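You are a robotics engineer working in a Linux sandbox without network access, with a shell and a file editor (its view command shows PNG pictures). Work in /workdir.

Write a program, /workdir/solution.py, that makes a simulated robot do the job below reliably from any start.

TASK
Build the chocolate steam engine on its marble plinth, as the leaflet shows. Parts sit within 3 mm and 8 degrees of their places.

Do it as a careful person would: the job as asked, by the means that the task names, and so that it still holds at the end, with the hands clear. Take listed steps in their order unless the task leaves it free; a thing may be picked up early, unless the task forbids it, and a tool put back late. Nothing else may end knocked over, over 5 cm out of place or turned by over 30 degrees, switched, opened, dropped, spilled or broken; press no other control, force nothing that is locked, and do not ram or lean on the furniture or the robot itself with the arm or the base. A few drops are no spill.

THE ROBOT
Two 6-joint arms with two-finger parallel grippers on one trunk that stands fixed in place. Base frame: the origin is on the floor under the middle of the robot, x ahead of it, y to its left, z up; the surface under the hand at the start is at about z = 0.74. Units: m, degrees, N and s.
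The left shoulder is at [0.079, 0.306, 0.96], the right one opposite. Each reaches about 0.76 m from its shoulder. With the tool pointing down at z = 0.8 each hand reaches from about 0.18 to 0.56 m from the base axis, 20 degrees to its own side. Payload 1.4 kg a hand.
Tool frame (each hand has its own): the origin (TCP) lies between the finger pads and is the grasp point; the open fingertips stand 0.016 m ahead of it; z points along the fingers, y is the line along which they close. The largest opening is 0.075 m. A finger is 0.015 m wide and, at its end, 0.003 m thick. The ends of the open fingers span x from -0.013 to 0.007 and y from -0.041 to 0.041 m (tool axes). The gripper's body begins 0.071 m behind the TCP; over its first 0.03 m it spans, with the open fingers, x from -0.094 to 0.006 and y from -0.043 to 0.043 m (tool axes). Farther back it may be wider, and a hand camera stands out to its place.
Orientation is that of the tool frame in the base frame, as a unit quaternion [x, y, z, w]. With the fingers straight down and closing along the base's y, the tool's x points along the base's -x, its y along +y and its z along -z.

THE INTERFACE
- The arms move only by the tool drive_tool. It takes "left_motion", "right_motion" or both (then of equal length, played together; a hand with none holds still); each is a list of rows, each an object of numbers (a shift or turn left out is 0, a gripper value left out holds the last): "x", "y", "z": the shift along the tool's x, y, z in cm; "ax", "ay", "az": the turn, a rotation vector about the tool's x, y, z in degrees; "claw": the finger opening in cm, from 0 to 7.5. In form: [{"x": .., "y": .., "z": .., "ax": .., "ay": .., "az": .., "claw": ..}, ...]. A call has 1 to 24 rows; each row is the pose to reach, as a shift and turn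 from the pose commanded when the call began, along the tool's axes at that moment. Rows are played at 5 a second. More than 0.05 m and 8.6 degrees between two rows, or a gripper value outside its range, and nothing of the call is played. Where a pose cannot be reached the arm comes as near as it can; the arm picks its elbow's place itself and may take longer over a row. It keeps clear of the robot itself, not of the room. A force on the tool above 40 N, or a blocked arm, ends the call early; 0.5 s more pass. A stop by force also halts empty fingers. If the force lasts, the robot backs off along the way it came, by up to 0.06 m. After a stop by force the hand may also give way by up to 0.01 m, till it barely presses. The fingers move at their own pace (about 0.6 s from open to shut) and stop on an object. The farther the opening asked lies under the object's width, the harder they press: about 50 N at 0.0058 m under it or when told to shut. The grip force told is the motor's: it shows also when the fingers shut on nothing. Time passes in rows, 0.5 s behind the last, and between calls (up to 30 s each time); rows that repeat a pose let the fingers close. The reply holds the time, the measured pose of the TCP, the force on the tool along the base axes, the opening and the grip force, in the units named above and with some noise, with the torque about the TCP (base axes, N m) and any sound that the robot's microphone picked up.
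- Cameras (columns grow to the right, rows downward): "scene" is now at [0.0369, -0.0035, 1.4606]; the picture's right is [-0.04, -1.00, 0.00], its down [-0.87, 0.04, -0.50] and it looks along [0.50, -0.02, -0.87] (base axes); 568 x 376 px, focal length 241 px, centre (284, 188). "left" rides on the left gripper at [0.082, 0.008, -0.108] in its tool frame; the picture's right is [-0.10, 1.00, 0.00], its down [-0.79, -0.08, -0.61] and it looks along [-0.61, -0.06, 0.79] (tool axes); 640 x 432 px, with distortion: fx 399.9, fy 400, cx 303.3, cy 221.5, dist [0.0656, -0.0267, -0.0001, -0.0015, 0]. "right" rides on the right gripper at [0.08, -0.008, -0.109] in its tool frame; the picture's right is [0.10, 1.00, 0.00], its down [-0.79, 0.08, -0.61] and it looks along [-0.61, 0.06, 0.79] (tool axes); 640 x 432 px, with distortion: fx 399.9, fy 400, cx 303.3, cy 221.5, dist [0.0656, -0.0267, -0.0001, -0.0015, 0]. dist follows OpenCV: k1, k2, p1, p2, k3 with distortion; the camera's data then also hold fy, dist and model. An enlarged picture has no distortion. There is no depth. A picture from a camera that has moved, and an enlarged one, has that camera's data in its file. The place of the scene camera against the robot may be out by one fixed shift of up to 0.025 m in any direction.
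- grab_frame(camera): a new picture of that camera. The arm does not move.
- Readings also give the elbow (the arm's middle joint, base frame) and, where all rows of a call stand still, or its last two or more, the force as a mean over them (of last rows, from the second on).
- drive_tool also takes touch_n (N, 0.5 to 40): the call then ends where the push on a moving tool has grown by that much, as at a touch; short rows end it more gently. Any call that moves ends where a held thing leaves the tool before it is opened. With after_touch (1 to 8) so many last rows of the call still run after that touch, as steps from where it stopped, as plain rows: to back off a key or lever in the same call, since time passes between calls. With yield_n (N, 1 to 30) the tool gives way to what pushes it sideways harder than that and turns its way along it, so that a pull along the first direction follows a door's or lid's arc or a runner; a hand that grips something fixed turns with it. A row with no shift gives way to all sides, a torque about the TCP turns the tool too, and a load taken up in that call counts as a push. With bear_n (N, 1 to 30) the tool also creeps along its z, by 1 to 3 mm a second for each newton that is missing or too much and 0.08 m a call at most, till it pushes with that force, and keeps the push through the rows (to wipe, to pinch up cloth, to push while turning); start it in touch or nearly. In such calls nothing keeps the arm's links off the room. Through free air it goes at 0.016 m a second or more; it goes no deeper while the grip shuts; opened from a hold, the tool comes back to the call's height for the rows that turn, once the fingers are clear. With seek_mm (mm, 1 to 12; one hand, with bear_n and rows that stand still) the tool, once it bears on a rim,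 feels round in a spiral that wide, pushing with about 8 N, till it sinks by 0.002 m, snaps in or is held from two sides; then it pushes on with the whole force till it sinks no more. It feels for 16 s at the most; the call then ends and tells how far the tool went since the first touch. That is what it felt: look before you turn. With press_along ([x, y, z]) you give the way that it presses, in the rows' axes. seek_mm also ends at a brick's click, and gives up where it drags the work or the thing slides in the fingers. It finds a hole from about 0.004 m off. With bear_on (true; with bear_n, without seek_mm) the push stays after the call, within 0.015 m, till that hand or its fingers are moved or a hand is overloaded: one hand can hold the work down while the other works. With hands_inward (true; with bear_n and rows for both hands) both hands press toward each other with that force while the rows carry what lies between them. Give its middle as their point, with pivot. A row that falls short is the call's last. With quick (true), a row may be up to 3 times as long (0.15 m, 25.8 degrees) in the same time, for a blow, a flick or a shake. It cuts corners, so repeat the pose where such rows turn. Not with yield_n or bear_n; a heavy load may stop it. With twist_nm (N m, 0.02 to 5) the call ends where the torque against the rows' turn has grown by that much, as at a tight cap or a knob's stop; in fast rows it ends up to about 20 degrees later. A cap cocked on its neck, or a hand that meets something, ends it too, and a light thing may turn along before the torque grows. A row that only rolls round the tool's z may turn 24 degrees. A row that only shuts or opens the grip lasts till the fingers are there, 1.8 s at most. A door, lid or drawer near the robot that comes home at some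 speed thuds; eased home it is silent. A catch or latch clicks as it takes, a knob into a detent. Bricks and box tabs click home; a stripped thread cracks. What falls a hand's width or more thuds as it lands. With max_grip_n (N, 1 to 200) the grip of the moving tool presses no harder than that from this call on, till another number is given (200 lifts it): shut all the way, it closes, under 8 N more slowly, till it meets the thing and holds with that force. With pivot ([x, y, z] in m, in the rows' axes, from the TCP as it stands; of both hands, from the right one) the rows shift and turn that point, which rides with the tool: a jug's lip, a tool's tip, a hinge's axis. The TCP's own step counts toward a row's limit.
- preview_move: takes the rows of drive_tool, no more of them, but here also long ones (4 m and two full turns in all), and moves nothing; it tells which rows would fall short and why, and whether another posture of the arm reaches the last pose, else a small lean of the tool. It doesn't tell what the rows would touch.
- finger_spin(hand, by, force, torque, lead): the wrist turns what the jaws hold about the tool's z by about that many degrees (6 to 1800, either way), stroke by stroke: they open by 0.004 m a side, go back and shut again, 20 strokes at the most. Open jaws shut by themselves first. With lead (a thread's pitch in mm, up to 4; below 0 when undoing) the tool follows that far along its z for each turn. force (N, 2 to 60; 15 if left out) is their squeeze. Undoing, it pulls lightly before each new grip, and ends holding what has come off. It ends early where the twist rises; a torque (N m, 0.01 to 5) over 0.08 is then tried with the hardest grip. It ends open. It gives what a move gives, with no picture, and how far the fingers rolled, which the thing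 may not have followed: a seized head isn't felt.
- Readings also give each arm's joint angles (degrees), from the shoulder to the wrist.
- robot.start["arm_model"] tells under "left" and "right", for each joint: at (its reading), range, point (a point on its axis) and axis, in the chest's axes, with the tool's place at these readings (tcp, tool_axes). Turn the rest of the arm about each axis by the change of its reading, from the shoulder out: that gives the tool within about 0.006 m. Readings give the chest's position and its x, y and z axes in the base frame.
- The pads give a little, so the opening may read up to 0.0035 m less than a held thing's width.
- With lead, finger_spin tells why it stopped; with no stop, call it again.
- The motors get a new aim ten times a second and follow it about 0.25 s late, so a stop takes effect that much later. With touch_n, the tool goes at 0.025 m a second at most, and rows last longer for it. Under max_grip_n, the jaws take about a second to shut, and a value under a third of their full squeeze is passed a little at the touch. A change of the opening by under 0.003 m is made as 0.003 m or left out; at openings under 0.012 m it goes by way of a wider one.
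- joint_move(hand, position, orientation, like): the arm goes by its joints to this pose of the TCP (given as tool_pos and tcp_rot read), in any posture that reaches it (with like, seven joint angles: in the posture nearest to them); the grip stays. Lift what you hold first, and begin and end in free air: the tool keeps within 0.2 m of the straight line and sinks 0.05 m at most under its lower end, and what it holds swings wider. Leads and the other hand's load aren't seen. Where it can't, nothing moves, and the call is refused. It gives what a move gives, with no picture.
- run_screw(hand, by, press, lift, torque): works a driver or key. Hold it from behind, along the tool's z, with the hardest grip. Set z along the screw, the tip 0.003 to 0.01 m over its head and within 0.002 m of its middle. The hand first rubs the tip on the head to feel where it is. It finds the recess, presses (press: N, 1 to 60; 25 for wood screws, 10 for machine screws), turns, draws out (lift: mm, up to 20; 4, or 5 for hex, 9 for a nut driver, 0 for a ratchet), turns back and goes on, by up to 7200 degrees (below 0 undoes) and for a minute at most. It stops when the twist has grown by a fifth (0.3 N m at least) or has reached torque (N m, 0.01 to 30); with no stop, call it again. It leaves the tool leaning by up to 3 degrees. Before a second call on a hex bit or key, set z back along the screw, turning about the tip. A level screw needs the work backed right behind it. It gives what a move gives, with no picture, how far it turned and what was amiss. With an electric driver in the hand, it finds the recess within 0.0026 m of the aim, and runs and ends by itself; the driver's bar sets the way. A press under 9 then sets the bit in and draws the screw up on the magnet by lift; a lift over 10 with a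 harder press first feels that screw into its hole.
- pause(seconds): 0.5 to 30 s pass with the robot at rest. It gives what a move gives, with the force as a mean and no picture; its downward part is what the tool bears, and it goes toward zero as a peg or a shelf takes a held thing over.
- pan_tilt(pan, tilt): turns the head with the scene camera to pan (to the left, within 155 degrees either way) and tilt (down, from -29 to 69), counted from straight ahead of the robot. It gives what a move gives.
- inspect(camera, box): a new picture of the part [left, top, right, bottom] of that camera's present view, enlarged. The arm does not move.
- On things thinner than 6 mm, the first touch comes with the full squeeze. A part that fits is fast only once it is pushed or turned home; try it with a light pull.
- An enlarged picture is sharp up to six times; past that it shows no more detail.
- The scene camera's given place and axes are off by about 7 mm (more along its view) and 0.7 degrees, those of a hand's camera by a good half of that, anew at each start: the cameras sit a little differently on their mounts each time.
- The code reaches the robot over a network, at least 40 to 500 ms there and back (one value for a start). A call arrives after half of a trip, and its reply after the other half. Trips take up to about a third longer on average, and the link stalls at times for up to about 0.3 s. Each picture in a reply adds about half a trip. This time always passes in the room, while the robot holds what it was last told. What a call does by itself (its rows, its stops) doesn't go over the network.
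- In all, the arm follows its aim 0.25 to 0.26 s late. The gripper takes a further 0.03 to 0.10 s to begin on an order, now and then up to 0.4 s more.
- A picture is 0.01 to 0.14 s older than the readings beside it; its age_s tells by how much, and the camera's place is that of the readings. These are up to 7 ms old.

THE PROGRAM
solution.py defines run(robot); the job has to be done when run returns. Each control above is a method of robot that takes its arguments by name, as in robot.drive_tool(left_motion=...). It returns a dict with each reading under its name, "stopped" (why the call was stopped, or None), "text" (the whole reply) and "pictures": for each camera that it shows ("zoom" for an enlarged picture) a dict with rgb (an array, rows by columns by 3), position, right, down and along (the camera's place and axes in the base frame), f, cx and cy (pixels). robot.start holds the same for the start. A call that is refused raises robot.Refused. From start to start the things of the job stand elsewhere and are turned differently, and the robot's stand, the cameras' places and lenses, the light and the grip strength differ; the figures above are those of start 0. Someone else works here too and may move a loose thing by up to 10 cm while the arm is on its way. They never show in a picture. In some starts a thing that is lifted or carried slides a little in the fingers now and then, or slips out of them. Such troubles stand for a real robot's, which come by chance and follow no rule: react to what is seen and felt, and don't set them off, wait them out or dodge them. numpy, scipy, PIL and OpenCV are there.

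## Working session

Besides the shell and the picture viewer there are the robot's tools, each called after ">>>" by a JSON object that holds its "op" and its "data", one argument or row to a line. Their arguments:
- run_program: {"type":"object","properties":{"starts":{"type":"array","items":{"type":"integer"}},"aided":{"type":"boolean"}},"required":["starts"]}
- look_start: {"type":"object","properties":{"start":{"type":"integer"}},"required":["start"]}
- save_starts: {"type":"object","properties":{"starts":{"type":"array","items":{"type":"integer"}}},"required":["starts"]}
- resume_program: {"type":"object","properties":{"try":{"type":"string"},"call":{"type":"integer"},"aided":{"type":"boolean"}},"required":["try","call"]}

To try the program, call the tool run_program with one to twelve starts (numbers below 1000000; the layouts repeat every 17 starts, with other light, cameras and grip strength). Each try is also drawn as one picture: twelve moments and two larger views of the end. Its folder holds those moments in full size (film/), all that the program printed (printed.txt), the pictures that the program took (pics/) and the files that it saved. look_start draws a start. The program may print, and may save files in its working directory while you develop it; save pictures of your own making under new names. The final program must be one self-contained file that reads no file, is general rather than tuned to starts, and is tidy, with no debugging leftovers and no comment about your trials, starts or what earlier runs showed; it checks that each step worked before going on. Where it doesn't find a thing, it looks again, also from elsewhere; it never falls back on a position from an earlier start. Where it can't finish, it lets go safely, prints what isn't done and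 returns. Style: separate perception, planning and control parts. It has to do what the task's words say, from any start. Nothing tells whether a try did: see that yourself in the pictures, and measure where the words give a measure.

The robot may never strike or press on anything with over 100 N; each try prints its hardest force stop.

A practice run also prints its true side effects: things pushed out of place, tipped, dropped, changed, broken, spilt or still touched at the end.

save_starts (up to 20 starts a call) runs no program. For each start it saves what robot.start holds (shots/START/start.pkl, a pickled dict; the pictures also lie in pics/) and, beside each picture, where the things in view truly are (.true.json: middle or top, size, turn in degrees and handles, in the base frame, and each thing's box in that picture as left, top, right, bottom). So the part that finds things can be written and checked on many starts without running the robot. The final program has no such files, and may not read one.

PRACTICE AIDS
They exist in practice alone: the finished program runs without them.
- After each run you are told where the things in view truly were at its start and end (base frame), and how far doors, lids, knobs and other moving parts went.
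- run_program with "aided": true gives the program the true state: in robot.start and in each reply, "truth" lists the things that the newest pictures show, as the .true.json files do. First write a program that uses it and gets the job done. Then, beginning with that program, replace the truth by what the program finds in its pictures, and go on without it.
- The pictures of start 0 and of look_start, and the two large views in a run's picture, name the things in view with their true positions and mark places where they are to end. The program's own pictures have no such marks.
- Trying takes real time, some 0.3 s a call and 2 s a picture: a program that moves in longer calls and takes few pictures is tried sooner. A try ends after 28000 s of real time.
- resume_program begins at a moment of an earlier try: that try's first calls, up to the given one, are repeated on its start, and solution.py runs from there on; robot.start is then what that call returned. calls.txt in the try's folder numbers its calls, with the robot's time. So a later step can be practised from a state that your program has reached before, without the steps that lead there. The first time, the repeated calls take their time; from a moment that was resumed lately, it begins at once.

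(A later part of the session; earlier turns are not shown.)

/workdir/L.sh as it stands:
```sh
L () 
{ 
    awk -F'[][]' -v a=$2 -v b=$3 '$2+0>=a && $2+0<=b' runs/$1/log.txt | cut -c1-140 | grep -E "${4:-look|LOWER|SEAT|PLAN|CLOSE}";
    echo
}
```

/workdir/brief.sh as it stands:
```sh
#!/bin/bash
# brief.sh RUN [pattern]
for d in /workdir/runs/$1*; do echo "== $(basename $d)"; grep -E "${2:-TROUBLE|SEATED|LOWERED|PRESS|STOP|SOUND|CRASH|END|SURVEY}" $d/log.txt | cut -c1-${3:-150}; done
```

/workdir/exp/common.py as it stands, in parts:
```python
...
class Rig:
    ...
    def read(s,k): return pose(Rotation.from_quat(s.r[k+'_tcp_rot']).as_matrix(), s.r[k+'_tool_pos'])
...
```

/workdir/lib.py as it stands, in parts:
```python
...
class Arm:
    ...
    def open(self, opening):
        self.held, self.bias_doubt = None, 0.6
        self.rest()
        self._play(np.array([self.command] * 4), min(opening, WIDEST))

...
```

>>> {"op": "run_program", "data": {
  "starts": [2,4,7,8,10,14,37,39]
}}

```text
start 2: the program ran to its end; ended at 1508 s after 881 calls; force stops 0; side effects: none; picture: runs/024_start2/film.png
truly, at the start (base frame, m): marble track plinth middle [0.478, 0.095, 0.774], turned 92.0 degrees; chocolate wheelset middle [0.498, 0.376, 0.763], turned 31.0 degrees; chocolate wheelset middle [0.596, 0.446, 0.763], turned -179.0 degrees; chocolate wheelset middle [0.345, 0.466, 0.757], turned 163.0 degrees; chocolate footplate middle [0.76, 0.412, 0.754], turned -171.0 degrees; chocolate boiler middle [0.387, 0.284, 0.768], turned 93.0 degrees; chocolate funnel middle [0.531, -0.181, 0.764], turned -173.0 degrees; steam dome middle [0.535, -0.42, 0.751], turned -57.0 degrees; sand dome middle [0.493, -0.07, 0.754], turned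 54.0 degrees; chocolate lamp middle [0.515, -0.328, 0.756], turned -120.0 degrees; chocolate cab middle [0.46, -0.153, 0.771], turned 115.0 degrees; cab roof middle [0.638, 0.517, 0.755], turned -94.0 degrees; coal bunker middle [0.753, -0.148, 0.756], turned -117.0 degrees; coal truffle middle [0.769, -0.295, 0.752], turned 161.0 degrees; coal truffle middle [0.646, -0.349, 0.749], turned 176.0 degrees; parts board middle [0.603, 0.398, 0.745], turned -90.0 degrees
truly, at the end (base frame, m): marble track plinth middle [0.478, 0.095, 0.774], turned 92.0 degrees; chocolate wheelset middle [0.475, 0.15, 0.782], turned -88.0 degrees; chocolate wheelset middle [0.478, 0.087, 0.782], turned 92.0 degrees; chocolate wheelset middle [0.48, 0.039, 0.782], turned 92.0 degrees; chocolate footplate middle [0.478, 0.091, 0.81], turned 92.0 degrees; chocolate boiler middle [0.478, 0.061, 0.838], turned 92.0 degrees; chocolate funnel middle [0.479, 0.029, 0.876], turned -141.0 degrees; steam dome middle [0.478, 0.06, 0.869], turned -161.0 degrees; sand dome middle [0.478, 0.089, 0.866], turned 41.0 degrees; chocolate cab middle [0.476, 0.134, 0.838], turned 94.0 degrees; cab roof middle [0.477, 0.134, 0.869], turned -86.0 degrees; coal bunker middle [0.474, 0.174, 0.822], turned -88.0 degrees; coal truffle middle [0.485, 0.174, 0.835], turned 51.0 degrees; coal truffle middle [0.463, 0.172, 0.835], turned -91.0 degrees
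Trouble: the fingers have not closed squarely on the bunker.
The engine is built.

start 4: the program ran to its end; ended at 1213 s after 793 calls; force stops 0; side effects: none; picture: runs/024_start4/film.png
truly, at the start (base frame, m): marble track plinth middle [0.641, 0.089, 0.774], turned 89.0 degrees; chocolate wheelset middle [0.499, 0.217, 0.757], turned 42.0 degrees; chocolate wheelset middle [0.537, 0.122, 0.757], turned -152.0 degrees; chocolate wheelset middle [0.328, 0.295, 0.757], turned -167.0 degrees; chocolate footplate middle [0.701, 0.398, 0.755], turned -15.0 degrees; chocolate boiler middle [0.35, 0.119, 0.768], turned -125.0 degrees; chocolate funnel middle [0.466, -0.253, 0.764], turned -95.0 degrees; steam dome middle [0.459, -0.152, 0.757], turned 118.0 degrees; sand dome middle [0.594, -0.092, 0.754], turned 176.0 degrees; chocolate lamp middle [0.418, -0.211, 0.75], turned 103.0 degrees; chocolate cab middle [0.514, -0.348, 0.774], turned 106.0 degrees; cab roof middle [0.66, 0.521, 0.755], turned 147.0 degrees; coal bunker middle [0.739, -0.251, 0.755], turned 114.0 degrees; coal truffle middle [0.499, 0.178, 0.752], turned -170.0 degrees; coal truffle middle [0.549, -0.253, 0.758], turned 42.0 degrees; parts board middle [0.591, 0.405, 0.745], turned -87.0 degrees
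truly, at the end (base frame, m): marble track plinth middle [0.62, 0.07, 0.774], turned 65.0 degrees; chocolate wheelset middle [0.643, 0.121, 0.782], turned 65.0 degrees; chocolate wheelset middle [0.616, 0.063, 0.782], turned -115.0 degrees; chocolate wheelset middle [0.597, 0.019, 0.782], turned -115.0 degrees; chocolate footplate middle [0.619, 0.066, 0.81], turned 65.0 degrees; chocolate boiler middle [0.606, 0.039, 0.838], turned 65.0 degrees; chocolate funnel middle [0.466, -0.253, 0.764], turned -95.0 degrees; steam dome middle [0.459, -0.152, 0.757], turned 118.0 degrees; sand dome middle [0.594, -0.092, 0.754], turned 176.0 degrees; chocolate lamp middle [0.425, -0.208, 0.75], turned 104.0 degrees; chocolate cab middle [0.637, 0.104, 0.838], turned -115.0 degrees; cab roof middle [0.66, 0.521, 0.755], turned 147.0 degrees; coal bunker middle [0.654, 0.14, 0.822], turned -115.0 degrees; coal truffle middle [0.499, 0.178, 0.752], turned -170.0 degrees; coal truffle middle [0.549, -0.253, 0.758], turned 42.0 degrees
Trouble: the engine is not where it was.
Trouble: the engine is not where it was.
Trouble: the engine is not where it was.
Trouble: the engine is not where it was.
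Trouble: the right arm was stopped: stopped in row 6 (right hand): the force on the tool changed by as much as was asked; the commanded pose now lies on the row's line, as far along as the tool got.
Trouble: the right arm was stopped: stopped in row 6 (right hand): the force on the tool changed by as much as was asked; the commanded pose now lies on the row's line, as far along as the tool got.
Trouble: the right arm was stopped: stopped in row 7 (right hand): the force on the tool changed by as much as was asked; the commanded pose now lies on the row's line, as far along as the tool got.
Trouble: something is in the way of the lamp.
Not in place: lamp, funnel, steam dome, sand dome, truffle, truffle, roof.

start 7: the program ran to its end; ended at 2416 s after 1230 calls; force stops 0; side effects: none; picture: runs/024_start7/film.png
truly, at the start (base frame, m): marble track plinth middle [0.517, 0.033, 0.774], turned -7.0 degrees; chocolate wheelset middle [0.489, 0.54, 0.757], turned -34.0 degrees; chocolate wheelset middle [0.532, 0.151, 0.757], turned -87.0 degrees; chocolate wheelset middle [0.424, 0.432, 0.757], turned -156.0 degrees; chocolate footplate middle [0.392, 0.241, 0.749], turned -121.0 degrees; chocolate boiler middle [0.777, 0.425, 0.773], turned -116.0 degrees; chocolate funnel middle [0.589, -0.346, 0.764], turned -7.0 degrees; steam dome middle [0.654, -0.309, 0.757], turned 105.0 degrees; sand dome middle [0.512, -0.076, 0.748], turned -89.0 degrees; chocolate cab middle [0.723, 0.035, 0.768], turned 22.0 degrees; cab roof middle [0.745, 0.307, 0.755], turned -16.0 degrees; coal bunker middle [0.496, -0.254, 0.758], turned 71.0 degrees; coal truffle middle [0.779, -0.38, 0.752], turned -91.0 degrees; coal truffle middle [0.511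, -0.18, 0.758], turned 157.0 degrees; parts board middle [0.641, 0.342, 0.745], turned -91.0 degrees
truly, at the end (base frame, m): marble track plinth middle [0.485, 0.03, 0.774], turned 14.0 degrees; chocolate wheelset middle [0.54, 0.044, 0.782], turned 14.0 degrees; chocolate wheelset middle [0.43, 0.017, 0.782], turned -166.0 degrees; chocolate wheelset middle [0.478, 0.028, 0.782], turned -167.0 degrees; chocolate footplate middle [0.48, 0.029, 0.81], turned 13.0 degrees; chocolate boiler middle [0.451, 0.023, 0.838], turned 12.0 degrees; chocolate funnel middle [0.42, 0.016, 0.876], turned 36.0 degrees; steam dome middle [0.448, 0.023, 0.869], turned 121.0 degrees; sand dome middle [0.477, 0.029, 0.866], turned -59.0 degrees; chocolate lamp middle [0.394, 0.01, 0.82], turned 80.0 degrees; chocolate cab middle [0.522, 0.039, 0.838], turned -168.0 degrees; cab roof middle [0.523, 0.038, 0.869], turned 12.0 degrees
Trouble: the truffle doesn't sit in its place.
Trouble: the truffle doesn't sit in its place.
Trouble: the truffle doesn't sit in its place.
Trouble: the truffle doesn't sit in its place.
The engine is built.

start 8: the program ran to its end; ended at 1199 s after 924 calls; force stops 0; side effects: none; picture: runs/024_start8/film.png
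truly, at the start (base frame, m): marble track plinth middle [0.376, 0.22, 0.774], turned -4.0 degrees; chocolate wheelset middle [0.63, 0.294, 0.757], turned -79.0 degrees; chocolate wheelset middle [0.616, 0.449, 0.763], turned -149.0 degrees; chocolate wheelset middle [0.41, 0.507, 0.757], turned -132.0 degrees; chocolate footplate middle [0.595, 0.638, 0.754], turned 74.0 degrees; chocolate boiler middle [0.712, 0.552, 0.774], turned 70.0 degrees; chocolate funnel middle [0.327, 0.071, 0.758], turned -144.0 degrees; steam dome middle [0.511, 0.044, 0.757], turned -34.0 degrees; chocolate lamp middle [0.651, -0.051, 0.756], turned 62.0 degrees; chocolate cab middle [0.578, 0.206, 0.768], turned -74.0 degrees; cab roof middle [0.463, 0.373, 0.749], turned 0.0 degrees; coal bunker middle [0.519, -0.308, 0.752], turned 135.0 degrees; coal truffle middle [0.485, -0.028, 0.758], turned 25.0 degrees; coal truffle middle [0.514, 0.092, 0.758], turned -179.0 degrees; parts board middle [0.592, -0.026, 0.743], turned -92.0 degrees; parts board middle [0.599, 0.492, 0.745], turned -87.0 degrees
truly, at the end (base frame, m): marble track plinth middle [0.376, 0.22, 0.774], turned -4.0 degrees; chocolate wheelset middle [0.319, 0.224, 0.782], turned 176.0 degrees; chocolate wheelset middle [0.431, 0.215, 0.782], turned 176.0 degrees; chocolate wheelset middle [0.367, 0.22, 0.782], turned 176.0 degrees; chocolate footplate middle [0.372, 0.22, 0.81], turned -4.0 degrees; chocolate boiler middle [0.343, 0.223, 0.838], turned -4.0 degrees; chocolate funnel middle [0.311, 0.225, 0.876], turned 93.0 degrees; steam dome middle [0.34, 0.223, 0.869], turned -142.0 degrees; sand dome middle [0.37, 0.221, 0.866], turned 164.0 degrees; chocolate lamp middle [0.283, 0.226, 0.82], turned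 -152.0 degrees; chocolate cab middle [0.415, 0.216, 0.838], turned -4.0 degrees; cab roof middle [0.414, 0.217, 0.869], turned 177.0 degrees; coal bunker middle [0.455, 0.214, 0.822], turned -4.0 degrees; coal truffle middle [0.453, 0.226, 0.835], turned 9.0 degrees; coal truffle middle [0.454, 0.202, 0.835], turned 101.0 degrees
Trouble: the roof has slipped out of the fingers.
The engine is built.

start 10: the program ran to its end; ended at 1528 s after 913 calls; force stops 0; side effects: none; picture: runs/024_start10/film.png
truly, at the start (base frame, m): marble track plinth middle [0.482, 0.037, 0.774], turned -93.0 degrees; chocolate wheelset middle [0.37, 0.12, 0.757], turned 48.0 degrees; chocolate wheelset middle [0.519, 0.424, 0.763], turned 0.0 degrees; chocolate wheelset middle [0.28, 0.4, 0.757], turned 148.0 degrees; chocolate footplate middle [0.634, 0.207, 0.755], turned 86.0 degrees; chocolate boiler middle [0.742, 0.397, 0.768], turned -53.0 degrees; chocolate funnel middle [0.476, -0.438, 0.751], turned -167.0 degrees; steam dome middle [0.27, -0.232, 0.751], turned -17.0 degrees; sand dome middle [0.354, -0.159, 0.748], turned 162.0 degrees; chocolate lamp middle [0.638, -0.099, 0.75], turned -14.0 degrees; chocolate cab middle [0.812, -0.222, 0.768], turned 149.0 degrees; cab roof middle [0.336, 0.513, 0.749], turned -173.0 degrees; coal bunker middle [0.622, -0.02, 0.752], turned 108.0 degrees; coal truffle middle [0.506, -0.258, 0.758], turned 139.0 degrees; coal truffle middle [0.599, -0.241, 0.758], turned 107.0 degrees; parts board middle [0.55, 0.323, 0.745], turned -86.0 degrees
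truly, at the end (base frame, m): marble track plinth middle [0.482, 0.037, 0.774], turned -93.0 degrees; chocolate wheelset middle [0.484, 0.092, 0.782], turned 88.0 degrees; chocolate wheelset middle [0.482, 0.044, 0.782], turned 87.0 degrees; chocolate wheelset middle [0.479, -0.02, 0.782], turned -93.0 degrees; chocolate footplate middle [0.482, 0.04, 0.81], turned -93.0 degrees; chocolate boiler middle [0.484, 0.069, 0.838], turned -94.0 degrees; chocolate funnel middle [0.486, 0.101, 0.876], turned 56.0 degrees; steam dome middle [0.484, 0.072, 0.869], turned -21.0 degrees; sand dome middle [0.482, 0.043, 0.866], turned -127.0 degrees; chocolate lamp middle [0.487, 0.128, 0.82], turned 86.0 degrees; chocolate cab middle [0.48, -0.003, 0.838], turned 87.0 degrees; cab roof middle [0.48, -0.003, 0.869], turned 87.0 degrees; coal bunker middle [0.477, -0.043, 0.822], turned 87.0 degrees; coal truffle middle [0.464, -0.042, 0.835], turned 149.0 degrees; coal truffle middle [0.488, -0.044, 0.835], turned -92.0 degrees
Trouble: the fingers have not closed squarely on the cab.
The engine is built.

start 14: the program ran to its end; ended at 1420 s after 978 calls; force stops 0; side effects: none; picture: runs/024_start14/film.png
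truly, at the start (base frame, m): marble track plinth middle [0.49, 0.15, 0.774], turned -90.0 degrees; chocolate wheelset middle [0.289, 0.426, 0.757], turned 137.0 degrees; chocolate wheelset middle [0.64, 0.168, 0.757], turned -150.0 degrees; chocolate wheelset middle [0.37, 0.101, 0.757], turned -87.0 degrees; chocolate footplate middle [0.527, 0.435, 0.755], turned -89.0 degrees; chocolate boiler middle [0.464, 0.623, 0.768], turned -159.0 degrees; chocolate funnel middle [0.574, 0.007, 0.758], turned 88.0 degrees; steam dome middle [0.403, 0.196, 0.751], turned 133.0 degrees; sand dome middle [0.387, -0.225, 0.748], turned -16.0 degrees; chocolate cab middle [0.471, -0.269, 0.774], turned -11.0 degrees; cab roof middle [0.75, 0.398, 0.749], turned 84.0 degrees; coal bunker middle [0.466, -0.031, 0.758], turned 126.0 degrees; coal truffle middle [0.302, -0.047, 0.752], turned 100.0 degrees; coal truffle middle [0.426, -0.173, 0.758], turned 98.0 degrees; parts board middle [0.545, -0.147, 0.743], turned -88.0 degrees; parts board middle [0.528, 0.431, 0.745], turned -89.0 degrees
truly, at the end (base frame, m): marble track plinth middle [0.49, 0.15, 0.774], turned -90.0 degrees; chocolate wheelset middle [0.49, 0.093, 0.782], turned -90.0 degrees; chocolate wheelset middle [0.489, 0.158, 0.782], turned -90.0 degrees; chocolate wheelset middle [0.491, 0.207, 0.782], turned -90.0 degrees; chocolate footplate middle [0.49, 0.154, 0.81], turned -89.0 degrees; chocolate boiler middle [0.489, 0.184, 0.838], turned -89.0 degrees; chocolate funnel middle [0.489, 0.216, 0.876], turned 89.0 degrees; steam dome middle [0.489, 0.186, 0.869], turned -104.0 degrees; sand dome middle [0.489, 0.156, 0.866], turned 29.0 degrees; chocolate lamp middle [0.49, 0.243, 0.82], turned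 -15.0 degrees; chocolate cab middle [0.491, 0.11, 0.838], turned -89.0 degrees; cab roof middle [0.491, 0.109, 0.869], turned 91.0 degrees; coal bunker middle [0.491, 0.07, 0.822], turned 91.0 degrees; coal truffle middle [0.478, 0.071, 0.835], turned 125.0 degrees
Trouble: something is in the way of the cab.
The engine is built.

start 37: the program ran to its end; ended at 1344 s after 908 calls; force stops 0; side effects: loco coal0 broken; picture: runs/024_start37/film.png
truly, at the start (base frame, m): marble track plinth middle [0.401, 0.135, 0.774], turned 7.0 degrees; chocolate wheelset middle [0.489, 0.493, 0.763], turned 154.0 degrees; chocolate wheelset middle [0.485, 0.263, 0.76], turned 144.0 degrees; chocolate wheelset middle [0.684, 0.2, 0.757], turned -56.0 degrees; chocolate footplate middle [0.58, 0.399, 0.755], turned -90.0 degrees; chocolate boiler middle [0.687, 0.098, 0.768], turned 169.0 degrees; chocolate funnel middle [0.353, 0.023, 0.758], turned -106.0 degrees; steam dome middle [0.592, -0.097, 0.757], turned 77.0 degrees; sand dome middle [0.552, -0.016, 0.748], turned -136.0 degrees; chocolate lamp middle [0.554, -0.258, 0.756], turned 29.0 degrees; chocolate cab middle [0.585, 0.085, 0.768], turned -46.0 degrees; cab roof middle [0.52, 0.577, 0.749], turned 123.0 degrees; coal bunker middle [0.492, -0.089, 0.756], turned -171.0 degrees; coal truffle middle [0.508, 0.018, 0.752], turned 10.0 degrees; coal truffle middle [0.555, -0.184, 0.758], turned -164.0 degrees; parts board middle [0.58, 0.395, 0.745], turned -90.0 degrees
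truly, at the end (base frame, m): marble track plinth middle [0.401, 0.135, 0.774], turned 7.0 degrees; chocolate wheelset middle [0.394, 0.133, 0.782], turned -173.0 degrees; chocolate wheelset middle [0.345, 0.127, 0.782], turned -173.0 degrees; chocolate wheelset middle [0.456, 0.141, 0.782], turned -173.0 degrees; chocolate footplate middle [0.397, 0.134, 0.81], turned 7.0 degrees; chocolate boiler middle [0.367, 0.131, 0.838], turned 7.0 degrees; chocolate funnel middle [0.335, 0.127, 0.876], turned -54.0 degrees; steam dome middle [0.364, 0.13, 0.869], turned 39.0 degrees; sand dome middle [0.394, 0.134, 0.866], turned -159.0 degrees; chocolate lamp middle [0.309, 0.122, 0.82], turned -69.0 degrees; chocolate cab middle [0.439, 0.139, 0.838], turned 8.0 degrees; cab roof middle [0.439, 0.139, 0.869], turned 8.0 degrees; coal bunker middle [0.479, 0.145, 0.822], turned -173.0 degrees; coal truffle middle [0.477, 0.134, 0.835], turned 49.0 degrees; coal truffle middle [0.475, 0.157, 0.835], turned 53.0 degrees
Trouble: the fingers have not closed squarely on the truffle.
Trouble: the fingers have not closed squarely on the truffle.
The engine is built.

start 39: the program ran to its end; ended at 1412 s after 900 calls; force stops 0; side effects: none; picture: runs/024_start39/film.png
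truly, at the start (base frame, m): marble track plinth middle [0.497, -0.054, 0.774], turned -92.0 degrees; chocolate wheelset middle [0.337, 0.015, 0.757], turned -161.0 degrees; chocolate wheelset middle [0.417, 0.128, 0.76], turned -81.0 degrees; chocolate wheelset middle [0.36, 0.334, 0.763], turned -173.0 degrees; chocolate footplate middle [0.607, 0.436, 0.754], turned -8.0 degrees; chocolate boiler middle [0.639, 0.309, 0.772], turned 146.0 degrees; chocolate funnel middle [0.401, -0.391, 0.764], turned 41.0 degrees; steam dome middle [0.385, -0.052, 0.751], turned 143.0 degrees; sand dome middle [0.459, -0.256, 0.754], turned 17.0 degrees; chocolate lamp middle [0.528, -0.268, 0.756], turned -126.0 degrees; chocolate cab middle [0.637, -0.141, 0.768], turned -92.0 degrees; cab roof middle [0.613, 0.044, 0.749], turned -8.0 degrees; coal bunker middle [0.596, -0.353, 0.758], turned 33.0 degrees; coal truffle middle [0.54, -0.471, 0.758], turned -77.0 degrees; coal truffle middle [0.549, -0.525, 0.758], turned 173.0 degrees; parts board middle [0.469, -0.381, 0.743], turned -108.0 degrees
truly, at the end (base frame, m): marble track plinth middle [0.497, -0.054, 0.774], turned -92.0 degrees; chocolate wheelset middle [0.496, -0.109, 0.782], turned -92.0 degrees; chocolate wheelset middle [0.499, 0.001, 0.782], turned -92.0 degrees; chocolate wheelset middle [0.498, -0.047, 0.782], turned 87.0 degrees; chocolate footplate middle [0.497, -0.05, 0.81], turned -91.0 degrees; chocolate boiler middle [0.497, -0.02, 0.838], turned -90.0 degrees; chocolate funnel middle [0.498, 0.012, 0.876], turned 86.0 degrees; steam dome middle [0.498, -0.018, 0.869], turned -156.0 degrees; sand dome middle [0.498, -0.047, 0.866], turned 122.0 degrees; chocolate lamp middle [0.515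, 0.035, 0.818], turned -114.0 degrees; chocolate cab middle [0.497, -0.092, 0.838], turned -91.0 degrees; cab roof middle [0.497, -0.092, 0.869], turned 89.0 degrees; coal bunker middle [0.495, -0.133, 0.822], turned 89.0 degrees; coal truffle middle [0.483, -0.132, 0.835], turned 119.0 degrees; coal truffle middle [0.508, -0.132, 0.835], turned -99.0 degrees
Trouble: the engine is not where it was.
Trouble: the engine is not where it was.
Trouble: the roof has slipped out of the fingers.
The engine is built.
```

```bash
cd /workdir; ./brief.sh 024 "SITE|STROKE|TROUBLE|CRASH|STOP|SOUND|END|LOWERED False|SEATED False|FENCE" 110
```

```text
== 024_start10
[  17] FENCE [np.float64(0.75), np.float64(0.83)]
[  45] SITE None 7s
[ 397] TROUBLE the fingers have not closed squarely on the cab
[ 411] STROKE cab (839,-211,739) 0^ yaw147 r 779 (812,-216,800) 75v yaw97 tip [-12.6 -1.4 29.5] q [3.3 92. 31.
[ 913] END open [] cpu 170
== 024_start14
[  17] FENCE [np.float64(0.65), np.float64(0.97)]
[  46] SITE None 6s
[ 340] LOWERED False [1.6 2.7 5.9] 1.0
[ 400] TROUBLE something is in the way of the cab
[ 949] LOWERED False [0.7 4.1 5.2] 2.5
[ 978] END open [] cpu 161
== 024_start2
[  17] FENCE [np.float64(0.68), np.float64(0.94)]
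[  46] SITE None 7s
[ 274] TROUBLE the fingers have not closed squarely on the bunker
[ 288] STROKE bunker (779,-122,739) 2^ yaw63 r 730 (778,-120,772) 60v yaw-76 tip [12. 3. 13.3] q [19.3 87.4 34
[ 711] STROKE truffle (785,-288,740) 7^ yaw-0 r 718 (780,-286,775) 50v yaw-89 tip [4.1 0.1 13.6] q [6.3 83.7 3
[ 881] END open [] cpu 219
== 024_start37
[  17] FENCE [np.float64(0.7), np.float64(0.88)]
[  47] SITE None 6s
[ 657] TROUBLE the fingers have not closed squarely on the truffle
[ 690] TROUBLE the fingers have not closed squarely on the truffle
[ 908] END open [] cpu 161
== 024_start39
[  17] FENCE [np.float64(0.82), np.float64(0.81)]
[  22] TROUBLE the engine is not where it was
[  52] TROUBLE the engine is not where it was
[  76] SITE None 6s
[ 833] STOP stopped in row 6 (right hand): the held thing left the tool; the commanded pose is now the measure
[ 833] SOUND heard: thud
[ 833] TROUBLE the roof has slipped out of the fingers
[ 900] END open [] cpu 144
== 024_start4
[  17] FENCE [np.float64(0.68), np.float64(0.93)]
[  48] SITE left cost 20.4 w16 [-23.3 -23.3] -21 26s
[  80] FENCE [np.float64(0.68), np.float64(0.93)]
[ 136] TROUBLE the engine is not where it was
[ 152] TROUBLE the engine is not where it was
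[ 208] TROUBLE the engine is not where it was
[ 236] TROUBLE the engine is not where it was
[ 639] STOP stopped in row 6 (right hand): the force on the tool changed by as much as was asked; the commande
[ 639] TROUBLE the right arm was stopped: stopped in row 6 (right hand): the force on the tool changed by as m
[ 645] STOP stopped in row 6 (right hand): the force on the tool changed by as much as was asked; the commande
[ 645] TROUBLE the right arm was stopped: stopped in row 6 (right hand): the force on the tool changed by as m
[ 656] STOP stopped in row 7 (right hand): the force on the tool changed by as much as was asked; the commande
[ 656] TROUBLE the right arm was stopped: stopped in row 7 (right hand): the force on the tool changed by as m
[ 770] TROUBLE something is in the way of the lamp
[ 793] END open ['lamp', 'funnel', 'steam dome', 'sand dome', 'truffle', 'truffle', 'roof'] cpu 193
== 024_start7
[  17] FENCE [np.float64(0.74), np.float64(0.87)]
[  47] SITE left cost 0.8 w28 [-33. 0.] 21 76s
[  77] FENCE [np.float64(0.74), np.float64(0.87)]
[ 879] STROKE truffle (788,-382,740) 2^ yaw-0 r 734 (780,-379,773) 60v yaw-96 tip [4. -0.4 13.6] q [-1.1 85.1 
[ 983] LOWERED False [1.7 3. 0.8] 0.1
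[1012] TROUBLE the truffle doesn't sit in its place
[1012] SEATED False truffle [-2.6 1.9 -0.1] 0.3
[1042] STROKE truffle (572,38,824) 3^ yaw11 r 573 None
[1057] TROUBLE the truffle doesn't sit in its place
[1057] SEATED False truffle [-2.4 1.8 -0.1] 0.1
[1085] STROKE truffle (572,37,823) 2^ yaw11 r 573 None
[1100] TROUBLE the truffle doesn't sit in its place
[1100] SEATED False truffle [-2.4 1.9 -0.1] 0.3
[1128] STROKE truffle (572,37,823) 2^ yaw11 r 573 None
[1143] TROUBLE the truffle doesn't sit in its place
[1143] SEATED False truffle [-2.4 1.9 -0.1] 0.3
[1171] STROKE truffle (572,37,824) 3^ yaw11 r 573 None
[1230] END open [] cpu 542
== 024_start8
[  17] FENCE [np.float64(0.58), np.float64(1.01)]
[  45] SITE None 8s
[ 809] STOP stopped in row 6 (left hand): the held thing left the tool; the commanded pose is now the measured
[ 809] TROUBLE the roof has slipped out of the fingers
[ 924] END open [] cpu 211
```

```bash
cd /workdir && . ./L.sh; grep -n "lamp" runs/024_start39/log.txt | cut -c1-150; n=$(grep "PLAN lamp" runs/024_start39/log.txt | tail -1 | awk -F'[][]' '{print $2+0}'); L 024_start39 $n $((n+42)) "."; L 024_start39 870 900 "."
```

```text
258:[ 448] PLAN lamp (542,-252,746) 1^ yaw-0 -> r cost 5.7/1 w16 seat7 (503,60,831) 30v yaw-31 from (540,-259,767) 30v yaw74 1s
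261:[ 453] identified lamp [-0.8 -0.3 -0.1] 1.3 views 1
271:[ 471] PLAN lamp in hand -> r cost 5.6/0 w16 table (295,181,760) 30v yaw135 1s
281:[ 492] identified lamp [1.1 3.3 1.3] 1.3 views 1
282:[ 492] PLAN lamp (291,189,741) 1^ yaw60 -> l cost 1.7/0 w16 seat7 (510,58,833) 15v yaw-106 from (291,191,760) 14v yaw-90 1s
286:[ 497] identified lamp [1.4 4. -0.9] 1.1 views 1
295:[ 513] PLAN lamp in hand -> l cost 0.3/0 w16 seat7 (510,59,832) 18v yaw-106 0s
309:[ 535] SEATED True lamp [1.2 1.3 -0.] 0.6
324:[ 559] look101 d=1.9mm 0.3deg sup 0.91 foot:0.52/58 lamp:0.27/43 held 0.93/218 [0. -0. 0. -0.1 -0.2 0.]
327:[ 567] look102 d=0.7mm 0.2deg sup 0.91 lamp:0.27/45 held 0.92/217 [-0. -0. -0. 0.1 -0.1 -0.1]
332:[ 575] look103 d=0.5mm 0.0deg sup 0.92 lamp:0.18/44 held 0.82/224 [-0.2 -0. -0.1 -0. 1.4 0.]
335:[ 581] look104 d=0.1mm 0.1deg sup 0.92 lamp:0.28/43 
445:[ 762] look138 d=1.7mm 0.6deg sup 0.61 lamp:0.10/280 
449:[ 768] look139 d=1.6mm 0.1deg sup 0.66 lamp:0.13/324 
452:[ 776] look140 d=1.3mm 0.2deg sup 0.70 lamp:0.29/186 
456:[ 787] look141 d=1.3mm 0.3deg sup 0.54 lamp:0.06/355 held 0.88/237 [-0.1 0. 0.3 -0.1 -0.1 -0.1]
504:[ 870] look155 d=0.8mm 0.3deg sup 0.86 boar:0.12/68 lamp:0.05/26 held 0.98/235 [-0.9 0.1 1.4 0.2 7.6 0.4]
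509:[ 879] look157 d=0.4mm 0.1deg sup 0.86 boar:0.18/36 lamp:0.04/32 held 0.99/247 [-0.1 -0. -0.1 0.2 0.2 0.1]
512:[ 885] look158 d=0.8mm 0.1deg sup 0.82 boar:0.13/81 lamp:0.04/30 
517:[ 889] verdict lamp None (0.0, 0) False False
521:[ 894] verdict lamp None (0.0, 0) False False
526:[ 899] verdict lamp None (0.0, 0) False False
[ 513] look92 d=0.8mm 0.2deg sup 0.93  held 0.80/69 [-0.4 -0.1 1.8 0.3 -2.9 0.1]
[ 513] PLAN lamp in hand -> l cost 0.3/0 w16 seat7 (510,59,832) 18v yaw-106 0s
[ 514] travel l q=[-20 54 47 74 -18 -93] miss [0.7 0.3 0.2] 0.1
[ 517] look93 d=0.7mm 0.6deg sup 0.96  held 0.79/72 [0.1 0.1 0. 0.4 -0.2 0.1]
[ 518] line miss [0.7 -0.6 1.8] 0.2 F=[0. -0. 0.]
[ 519] settle True n=1 to [-0. 0.2 -0.5] 0.2
[ 522] look94 d=0.8mm 0.0deg sup 0.96  held 0.74/66 [-0.7 0.6 1. 0. -1.2 -0.]
[ 523] line miss [-0.3 -0.2 0.3] 0.3 F=[0. 0. 0.]
[ 524] line miss [-0.8 0.5 -2.6] 0.3 F=[1. -0. 2.]
[ 525] PRESS -2.5 went [-0. 0.5 -2.4] F=[0. -0. 2.]
[ 526] PRESS 0.1 went [0.7 -1.1 2.6] F=[-1. 0. 0.]
[ 529] look95 d=0.2mm 0.1deg sup 0.96  held 0.77/56 [-0.2 0.4 -0.1 0.4 -0.3 0.1]
[ 529] LOWERED True [1. 1.4 2.9] 0.2
[ 532] line miss [-2. 0.6 -2.9] 0.1 F=[-1. 0. -0.]
[ 535] look96 d=1.5mm 0.2deg sup 0.96  
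[ 535] SEATED True lamp [1.2 1.3 -0.] 0.6
[ 535] PLAN funnel (418,-386,743) 1^ yaw-0 -> r cost 1.6/0 w26 seat8 (505,28,888) 30v yaw-166 from (416,-385,772) 30v yaw150 0s
[ 536] travel l q=[38 -30 90 80 0 0] miss [1.7 2.2 1.6] 0.2
[ 537] travel r q=[-13 15 131 8 -9 19] miss [0.6 0.8 -0.1] 0.3
[ 540] look97 d=1.6mm 0.8deg sup 0.96  
[ 540] identified funnel [-4. 8.2 4.3] 1.2 views 1
[ 541] line miss [0.4 -0.1 0.7] 0.3 F=[-0. 0. 0.]
[ 544] look98 d=0.2mm 0.1deg sup 0.99  
[ 545] line miss [0.3 0.6 0.3] 0.2 F=[-1. 0. 1.]
[ 548] look99 d=0.6mm 0.1deg sup 0.98  
[ 551] CLOSE gap 24.6 F 7.7 moved [-0.2 0.2 -0.1]
[ 552] line miss [1.1 -0.4 -0.8] 0.1 F=[-0. 0. 0.]
[ 555] look100 d=0.4mm 0.1deg sup 0.98  held 0.93/220 [-0. 0.2 -0.1 0.2 0.2 -0.2]
[ 555] PLAN funnel in hand -> r cost 0.8/0 w26 seat8 (505,27,888) 30v yaw-166 0s

[ 870] look155 d=0.8mm 0.3deg sup 0.86 boar:0.12/68 lamp:0.05/26 held 0.98/235 [-0.9 0.1 1.4 0.2 7.6 0.4]
[ 871] line miss [0.7 -0.4 0.1] 0.1 F=[4. 2. 1.]
[ 872] settle True n=1 to [0.1 0.1 1.1] 0.1
[ 875] look156 d=0.5mm 0.2deg sup 0.86 boar:0.21/40 held 0.99/248 [0.1 0. 0.2 -0.1 -0.4 -0.1]
[ 876] line miss [0.4 -0. -1.5] 0.1 F=[-3. -1. 0.]
[ 879] look157 d=0.4mm 0.1deg sup 0.86 boar:0.18/36 lamp:0.04/32 held 0.99/247 [-0.1 -0. -0.1 0.2 0.2 0.1]
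[ 879] LOWERED True [0.3 -0.7 1.5] 0.3
[ 882] line miss [0.8 -0.1 -0.2] 0.2 F=[0. 0. -1.]
[ 885] look158 d=0.8mm 0.1deg sup 0.82 boar:0.13/81 lamp:0.04/30 
[ 885] SEATED True roof [-0.1 0.9 0.3] 0.4
[ 885] INSPECT
[ 886] travel r q=[33 32 68 68 -5 -84] miss [-0.2 -1.5 -3.] 0.4
[ 889] look159 d=0.9mm 0.1deg sup 0.91 truf:0.43/85 
[ 889] verdict lamp None (0.0, 0) False False
[ 889] verdict truffle None (0.5, 78) False False
[ 891] travel r q=[28 31 70 67 0 106] miss [-0.6 0.1 0.4] 0.2
[ 894] look160 d=1.6mm 0.6deg sup 0.92  
[ 894] verdict lamp None (0.0, 0) False False
[ 894] verdict truffle None (0.7, 22) False False
[ 894] verdict truffle None (0.0, 0) False False
[ 896] travel r q=[41 2 131 8 -19 -67] miss [0.9 0. -0.9] 0.2
[ 899] look161 d=2.1mm 0.3deg sup 0.90 truf:0.44/36 
[ 899] verdict lamp None (0.0, 0) False False
[ 899] verdict truffle None (0.45, 36) False False
[ 899] verdict truffle None (0.09, 18) False False
[ 900] travel r q=[-38 -30 90 80 0 0] miss [-0.5 -1. -0.3] 0.4
[ 900] END open [] cpu 144
```

```bash
cd /workdir && . ./L.sh; L 024_start37 628 730 "look|PLAN|CLOSE|TROUB|ident|settle"; cat show.py
```

```text
[ 629] look117 d=0.1mm 0.2deg sup 0.91  held 0.99/75 [-0.1 -0.1 -0.1 -0.2 -0.1 0.1]
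[ 635] look118 d=1.6mm 0.1deg sup 0.92  
[ 635] PLAN truffle (516,5,742) 1^ yaw0 -> l cost 3.1/1 w20 seat12 (484,149,855) 0v yaw-143 from (515,6,767) 1v yaw45 3s
[ 641] look119 d=1.2mm 0.2deg sup 0.79  
[ 641] identified truffle [-0.9 2.1 -2.2] 1.5 views 1
[ 645] look120 d=0.1mm 0.1deg sup 0.81  
[ 649] settle True n=3 to [-0.1 -0.5 -0.1] 0.1
[ 652] look121 d=2.3mm 0.5deg sup 0.59 plin:0.32/300 
[ 655] CLOSE gap 15.4 F 5.4 moved [0.1 -0.1 2.]
[ 657] TROUBLE the fingers have not closed squarely on the truffle
[ 668] PLAN truffle (517,8,741) 2^ yaw0 -> l cost 3.0/1 w20 seat12 (485,151,855) 15v yaw-113 from (514,6,766) 17v yaw30 2s
[ 673] look123 d=1.0mm 0.5deg sup 0.81  
[ 673] identified truffle [-1. 1. -3.6] 4.6 views 1
[ 677] look124 d=0.8mm 0.2deg sup 0.80  
[ 679] settle True n=1 to [-0.7 -0.4 -0.6] 0.2
[ 682] look125 d=0.4mm 0.2deg sup 0.58 plin:0.44/288 
[ 685] settle True n=3 to [-0. -0.1 -0.5] 0.1
[ 688] CLOSE gap 15.4 F 4.7 moved [0.7 1.3 -0.4]
[ 690] TROUBLE the fingers have not closed squarely on the truffle
[ 701] PLAN truffle (513,10,736) 6^ yaw0 -> l cost 4.1/2 w20 seat12 (485,156,854) 30v yaw-98 from (508,4,762) 30v yaw27 2s
[ 706] look127 d=1.2mm 0.2deg sup 0.81  
[ 706] identified truffle [1.8 -0.2 -0.2] 10.8 views 1
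[ 710] look128 d=1.2mm 0.1deg sup 0.80  
[ 710] PLAN truffle (517,9,735) 4^ yaw0 -> l cost 2.9/1 w20 seat12 (484,149,855) 0v yaw-143 from (516,7,760) 4v yaw-105 2s
[ 715] look129 d=2.1mm 0.2deg sup 0.76  
[ 715] PLAN truffle (518,12,735) 1^ yaw0 -> l cost 3.5/2 w20 seat11 (485,124,856) 15v yaw-173 from (515,13,764) 15v yaw150 2s
[ 719] look130 d=1.5mm 0.3deg sup 0.79 plin:0.54/217 bunk:0.50/72 
[ 723] look131 d=0.8mm 0.2deg sup 0.95  
[ 726] settle True n=2 to [0.2 -0.8 -0.3] 0.2
[ 729] look132 d=0.9mm 0.1deg sup 0.92  
[ 730] settle True n=1 to [-0.3 -0.1 0.4] 0.3

"""show.py RUNDIR n1 n2 ... [RUNDIR n ...] [crop|@kind[:half]] [raw] : contact sheet of look overlays"""
import sys; sys.path.insert(0,'/workdir')
from rec import *
ims=[];names=[]; crop='crop' in sys.argv; at=None; half=150
for a in sys.argv[1:]:
    if a in('crop','raw'): continue
    if a[0]=='@': at,*h=a[1:].split(':'); half=int(h[0]) if h else 150; continue
    if '_' in a: R=records(a); continue
    r=R[int(a)]; im=picture(r); v,T,held=view_of(r)
    if 'raw' in sys.argv: im=overlay(v,[])
    if at:
        P=[v.project(t.centre) for t in T+([v.placed_riders()[-1]] if held else []) if (t.kind if hasattr(t,'kind') else held.kind).name.startswith(at) and v.local(t.centre)[2]>0]
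        c=min(P,key=lambda p:np.linalg.norm(p-(600,400))) if P else np.array([600,400]); c=np.clip(c.astype(int),half,v.size-half); im=im[c[1]-half:c[1]+half,c[0]-half:c[0]+half]
    ims.append(im[150:650,280:940] if crop else im); names.append(a)
sheet(ims,names,*((4,340) if at else ()))
```

```bash
cd /workdir && python3 -c "import sys; sys.argv=['x','runs/024_start39','94','95','96','101','102','139','140','141','@lamp:130']; exec(open('show.py').read())"; cp tmp/a.png tmp/b.png; python3 -c "import sys; sys.argv=['x','runs/024_start37','119','120','121','123','124','125','129','132','@truf:130']; exec(open('show.py').read())"; for d in runs/021* runs/024*; do awk '/PLAN truffle/{t=1} /PLAN [^t]/{t=0} t&&/CLOSE/{printf "%s/%s ",$(NF-6),$(NF-4)}' $d/log.txt; done; echo; . ./L.sh;  L 024_start37 730 760 "look|PLAN|CLOSE|TROUB|ident|LOWER|SEAT"
```

```text
17.3/8.7 17.9/4.4 18.1/4.3 17.9/5.6 18.1/3.3 18.2/4.3 15.6/6.3 17.3/4.9 18.1/3.4 18.0/4.6 17.8/5.2 17.7/6.9 17.4/7.4 18.0/5.6 15.4/5.4 15.4/4.7 16.5/5.1 17.8/4.7 18.3/3.6 18.0/4.3 18.0/5.2 18.1/2.8 18.1/3.1 17.1/5.1 16.2/4.8 18.0/3.9 17.8/5.3 
[ 733] CLOSE gap 16.5 F 5.1 moved [-1.4 -0.5 -0.5]
[ 737] look133 d=0.6mm 0.2deg sup 0.97  held 0.99/104 [-1.4 -0.4 -0.6 0.3 -1.7 -0.1]
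[ 737] PLAN truffle in hand -> l cost 1.0/0 w18 seat11 (485,124,856) 14v yaw-173 0s
[ 741] look134 d=2.6mm 0.3deg sup 0.93  held 0.99/103 [-0.1 -0. 0.3 -0. -0.1 0.]
[ 748] look135 d=0.6mm 0.1deg sup 0.86  held 0.94/55 [0.2 0.1 -0.1 0.1 -0.1 -0.]
[ 753] look136 d=0.8mm 0.1deg sup 0.91  held 0.77/38 [0.1 0.3 -0.1 -0.7 0.3 0.2]
[ 753] LOWERED True [1.1 1. -1.2] 0.8
[ 759] look137 d=0.7mm 0.1deg sup 0.93  
[ 759] SEATED True truffle [-1.6 1.2 -0.3] 0.6
[ 759] PLAN truffle (565,-195,746) 1^ yaw0 -> r cost 7.6/0 w20 table (290,-156,760) 0v yaw105 from (565,-194,766) 1v yaw90 3s
Traceback (most recent call last):
  File "<string>", line 1, in <module>
    import sys; sys.argv=['x','runs/024_start39','94','95','96','101','102','139','140','141','@lamp:130']; exec(open('show.py').read())
                                                                                                            ~~~~^^^^^^^^^^^^^^^^^^^^^^^^
  File "<string>", line 8, in <module>
  File "/workdir/rec.py", line 9, in records
    f=open(f'/workdir/runs/{d}/looks.pkl','rb'); R={}
FileNotFoundError: [Errno 2] No such file or directory: '/workdir/runs/runs/024_start39/looks.pkl'
Traceback (most recent call last):
  File "<string>", line 1, in <module>
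    import sys; sys.argv=['x','runs/024_start37','119','120','121','123','124','125','129','132','@truf:130']; exec(open('show.py').read())
                                                                                                               ~~~~^^^^^^^^^^^^^^^^^^^^^^^^
  File "<string>", line 8, in <module>
  File "/workdir/rec.py", line 9, in records
    f=open(f'/workdir/runs/{d}/looks.pkl','rb'); R={}
FileNotFoundError: [Errno 2] No such file or directory: '/workdir/runs/runs/024_start37/looks.pkl'
```

View /workdir/tmp/b.png

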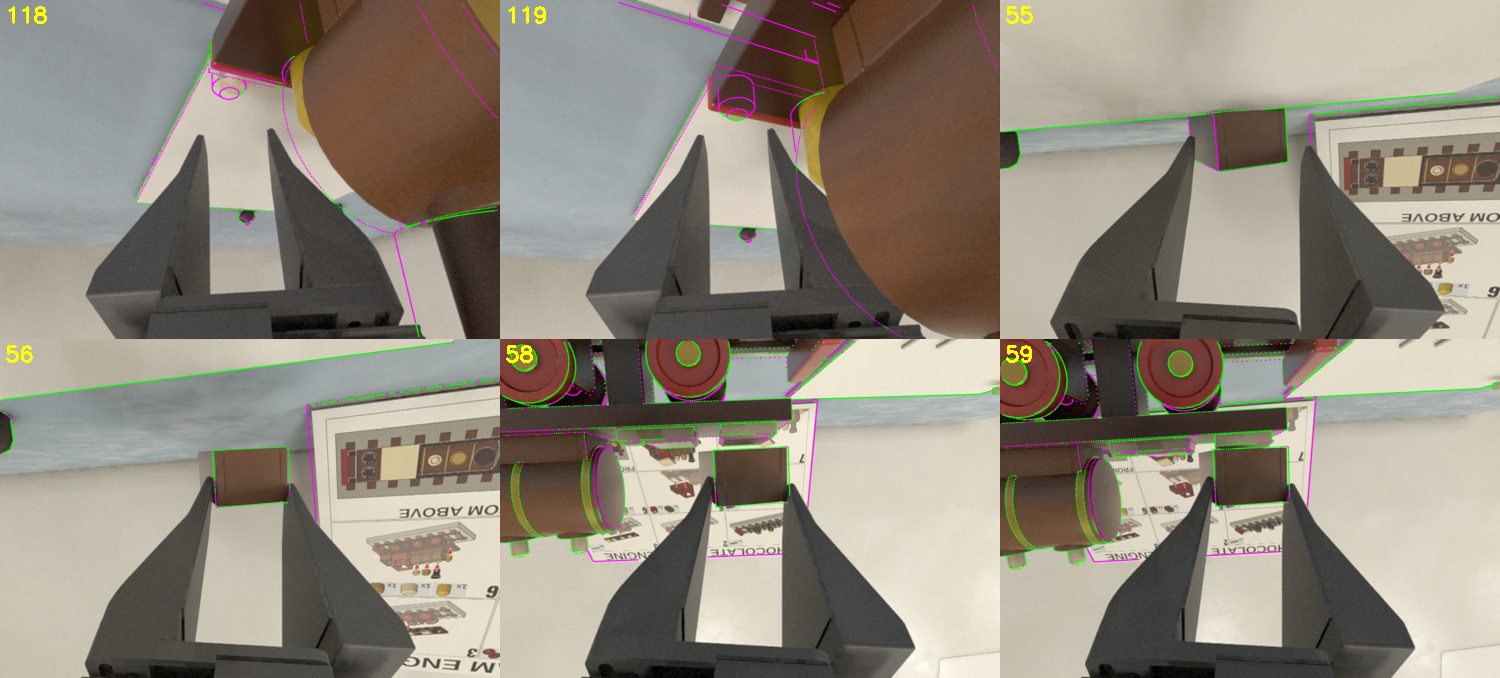

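View /workdir/tmp/a.png

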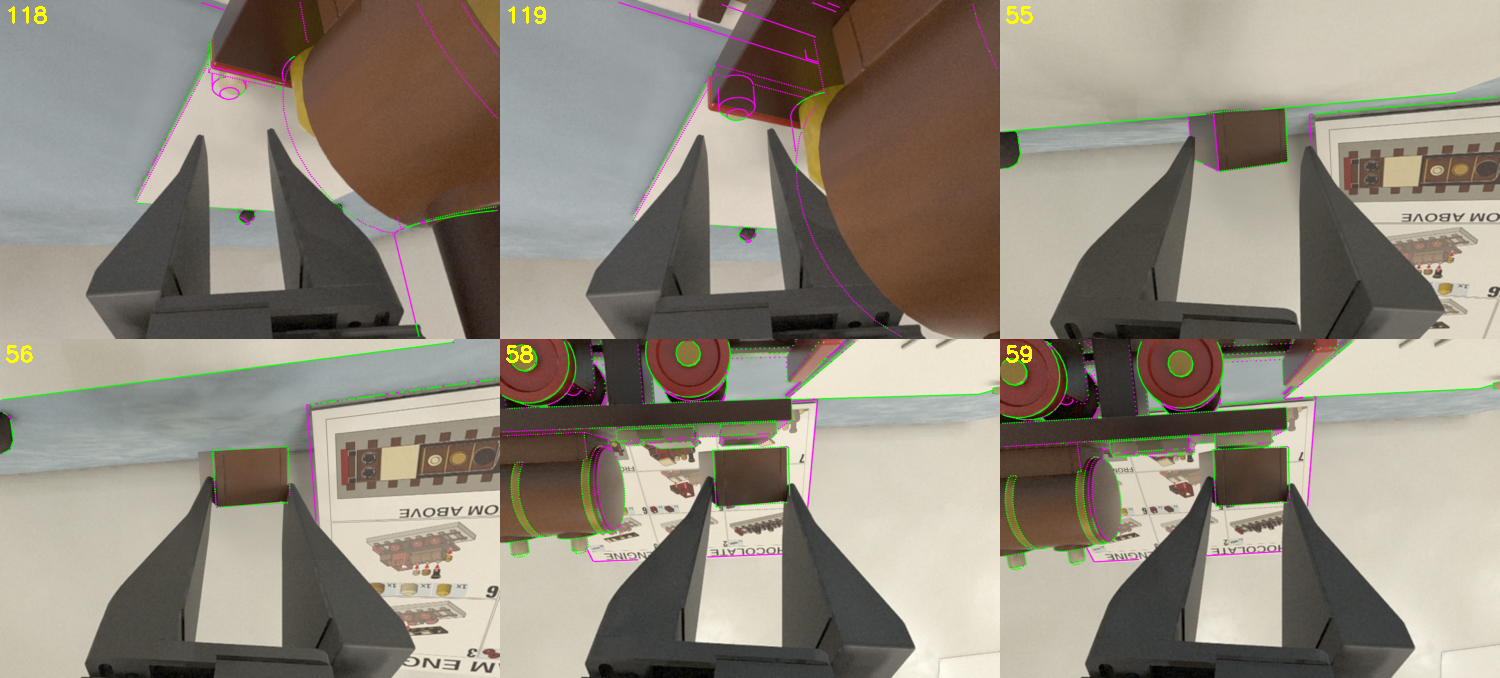

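```bash
cd /workdir && cat > S.sh <<'E'
#!/bin/bash
# S.sh OUT RUN n n ... : contact sheet
o=$1; shift; cd /workdir; rm -f tmp/a.png tmp/$o.png
python3 -c "import sys; sys.argv=['x']+'$*'.split(); exec(open('show.py').read())" && [ $o != a ] && mv tmp/a.png tmp/$o.png
E
chmod +x S.sh; ./S.sh b 024_start39 94 95 96 101 102 139 140 141 @lamp:130; ./S.sh c 024_start37 119 120 121 123 124 125 129 132 @truf:130
```

```text
(no output)
```

View /workdir/tmp/b.png

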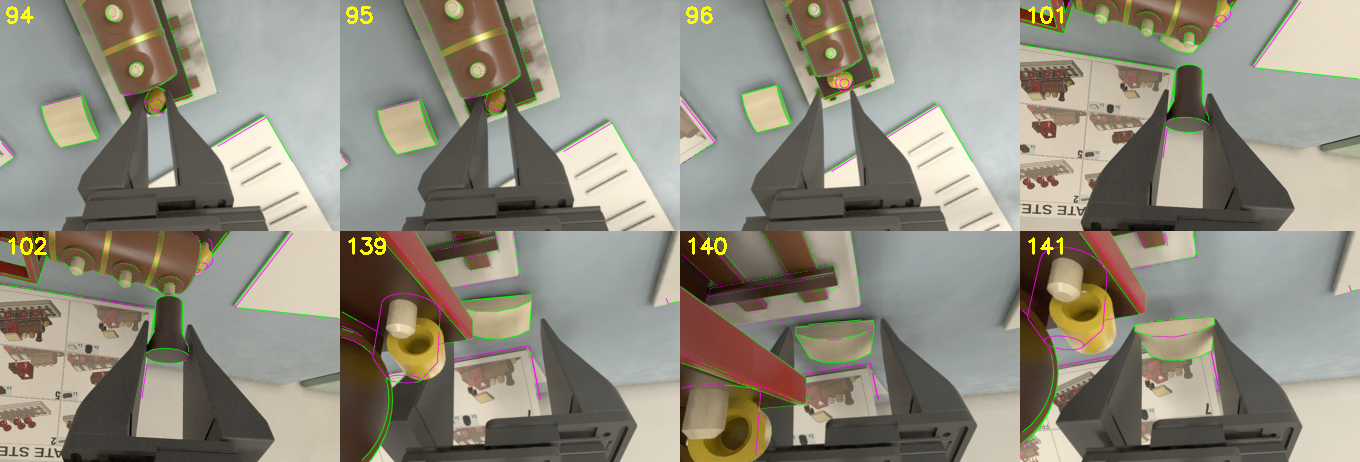

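View /workdir/tmp/c.png

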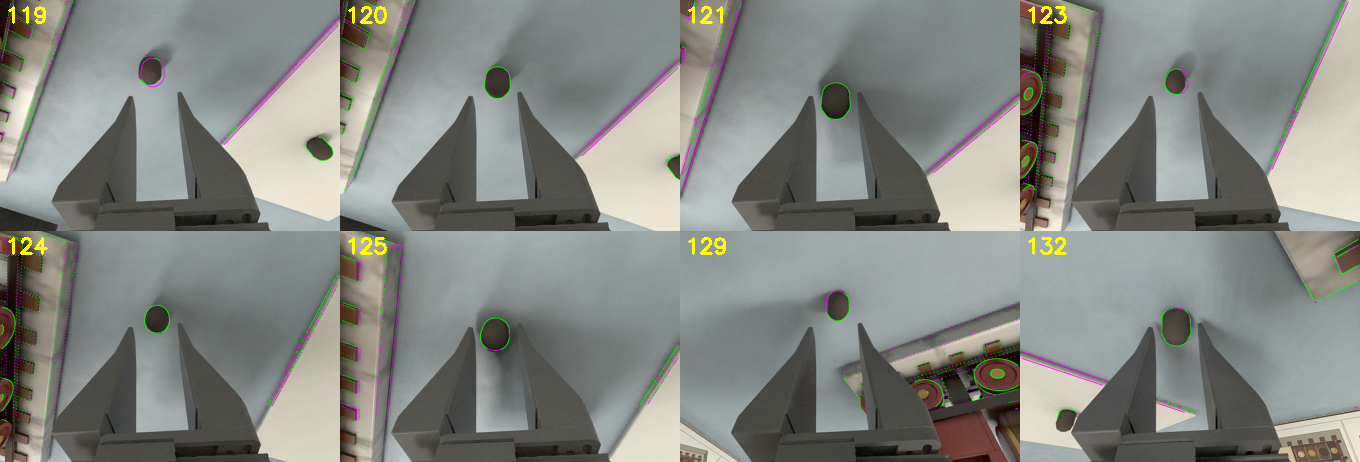

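```bash
cd /workdir && ./S.sh b 024_start39 @lamp:110 raw 91 92 93 94 95 96 101 103; cat > solution.py <<'E'
def run(robot):
    r=robot.start
    print(r['left_finger_gap'],r['left_grasp_force'],r['left_ft_force'])
E
sed -n '650,658p' runs/024_start37/calls.txt
```

```text
650 950.5 s pause
651 950.8 s inspect
652 951.1 s inspect
653 952.5 s drive_tool
654 954.8 s drive_tool
655 956.0 s pause
656 957.2 s drive_tool
657 958.9 s drive_tool
658 961.0 s drive_tool
```

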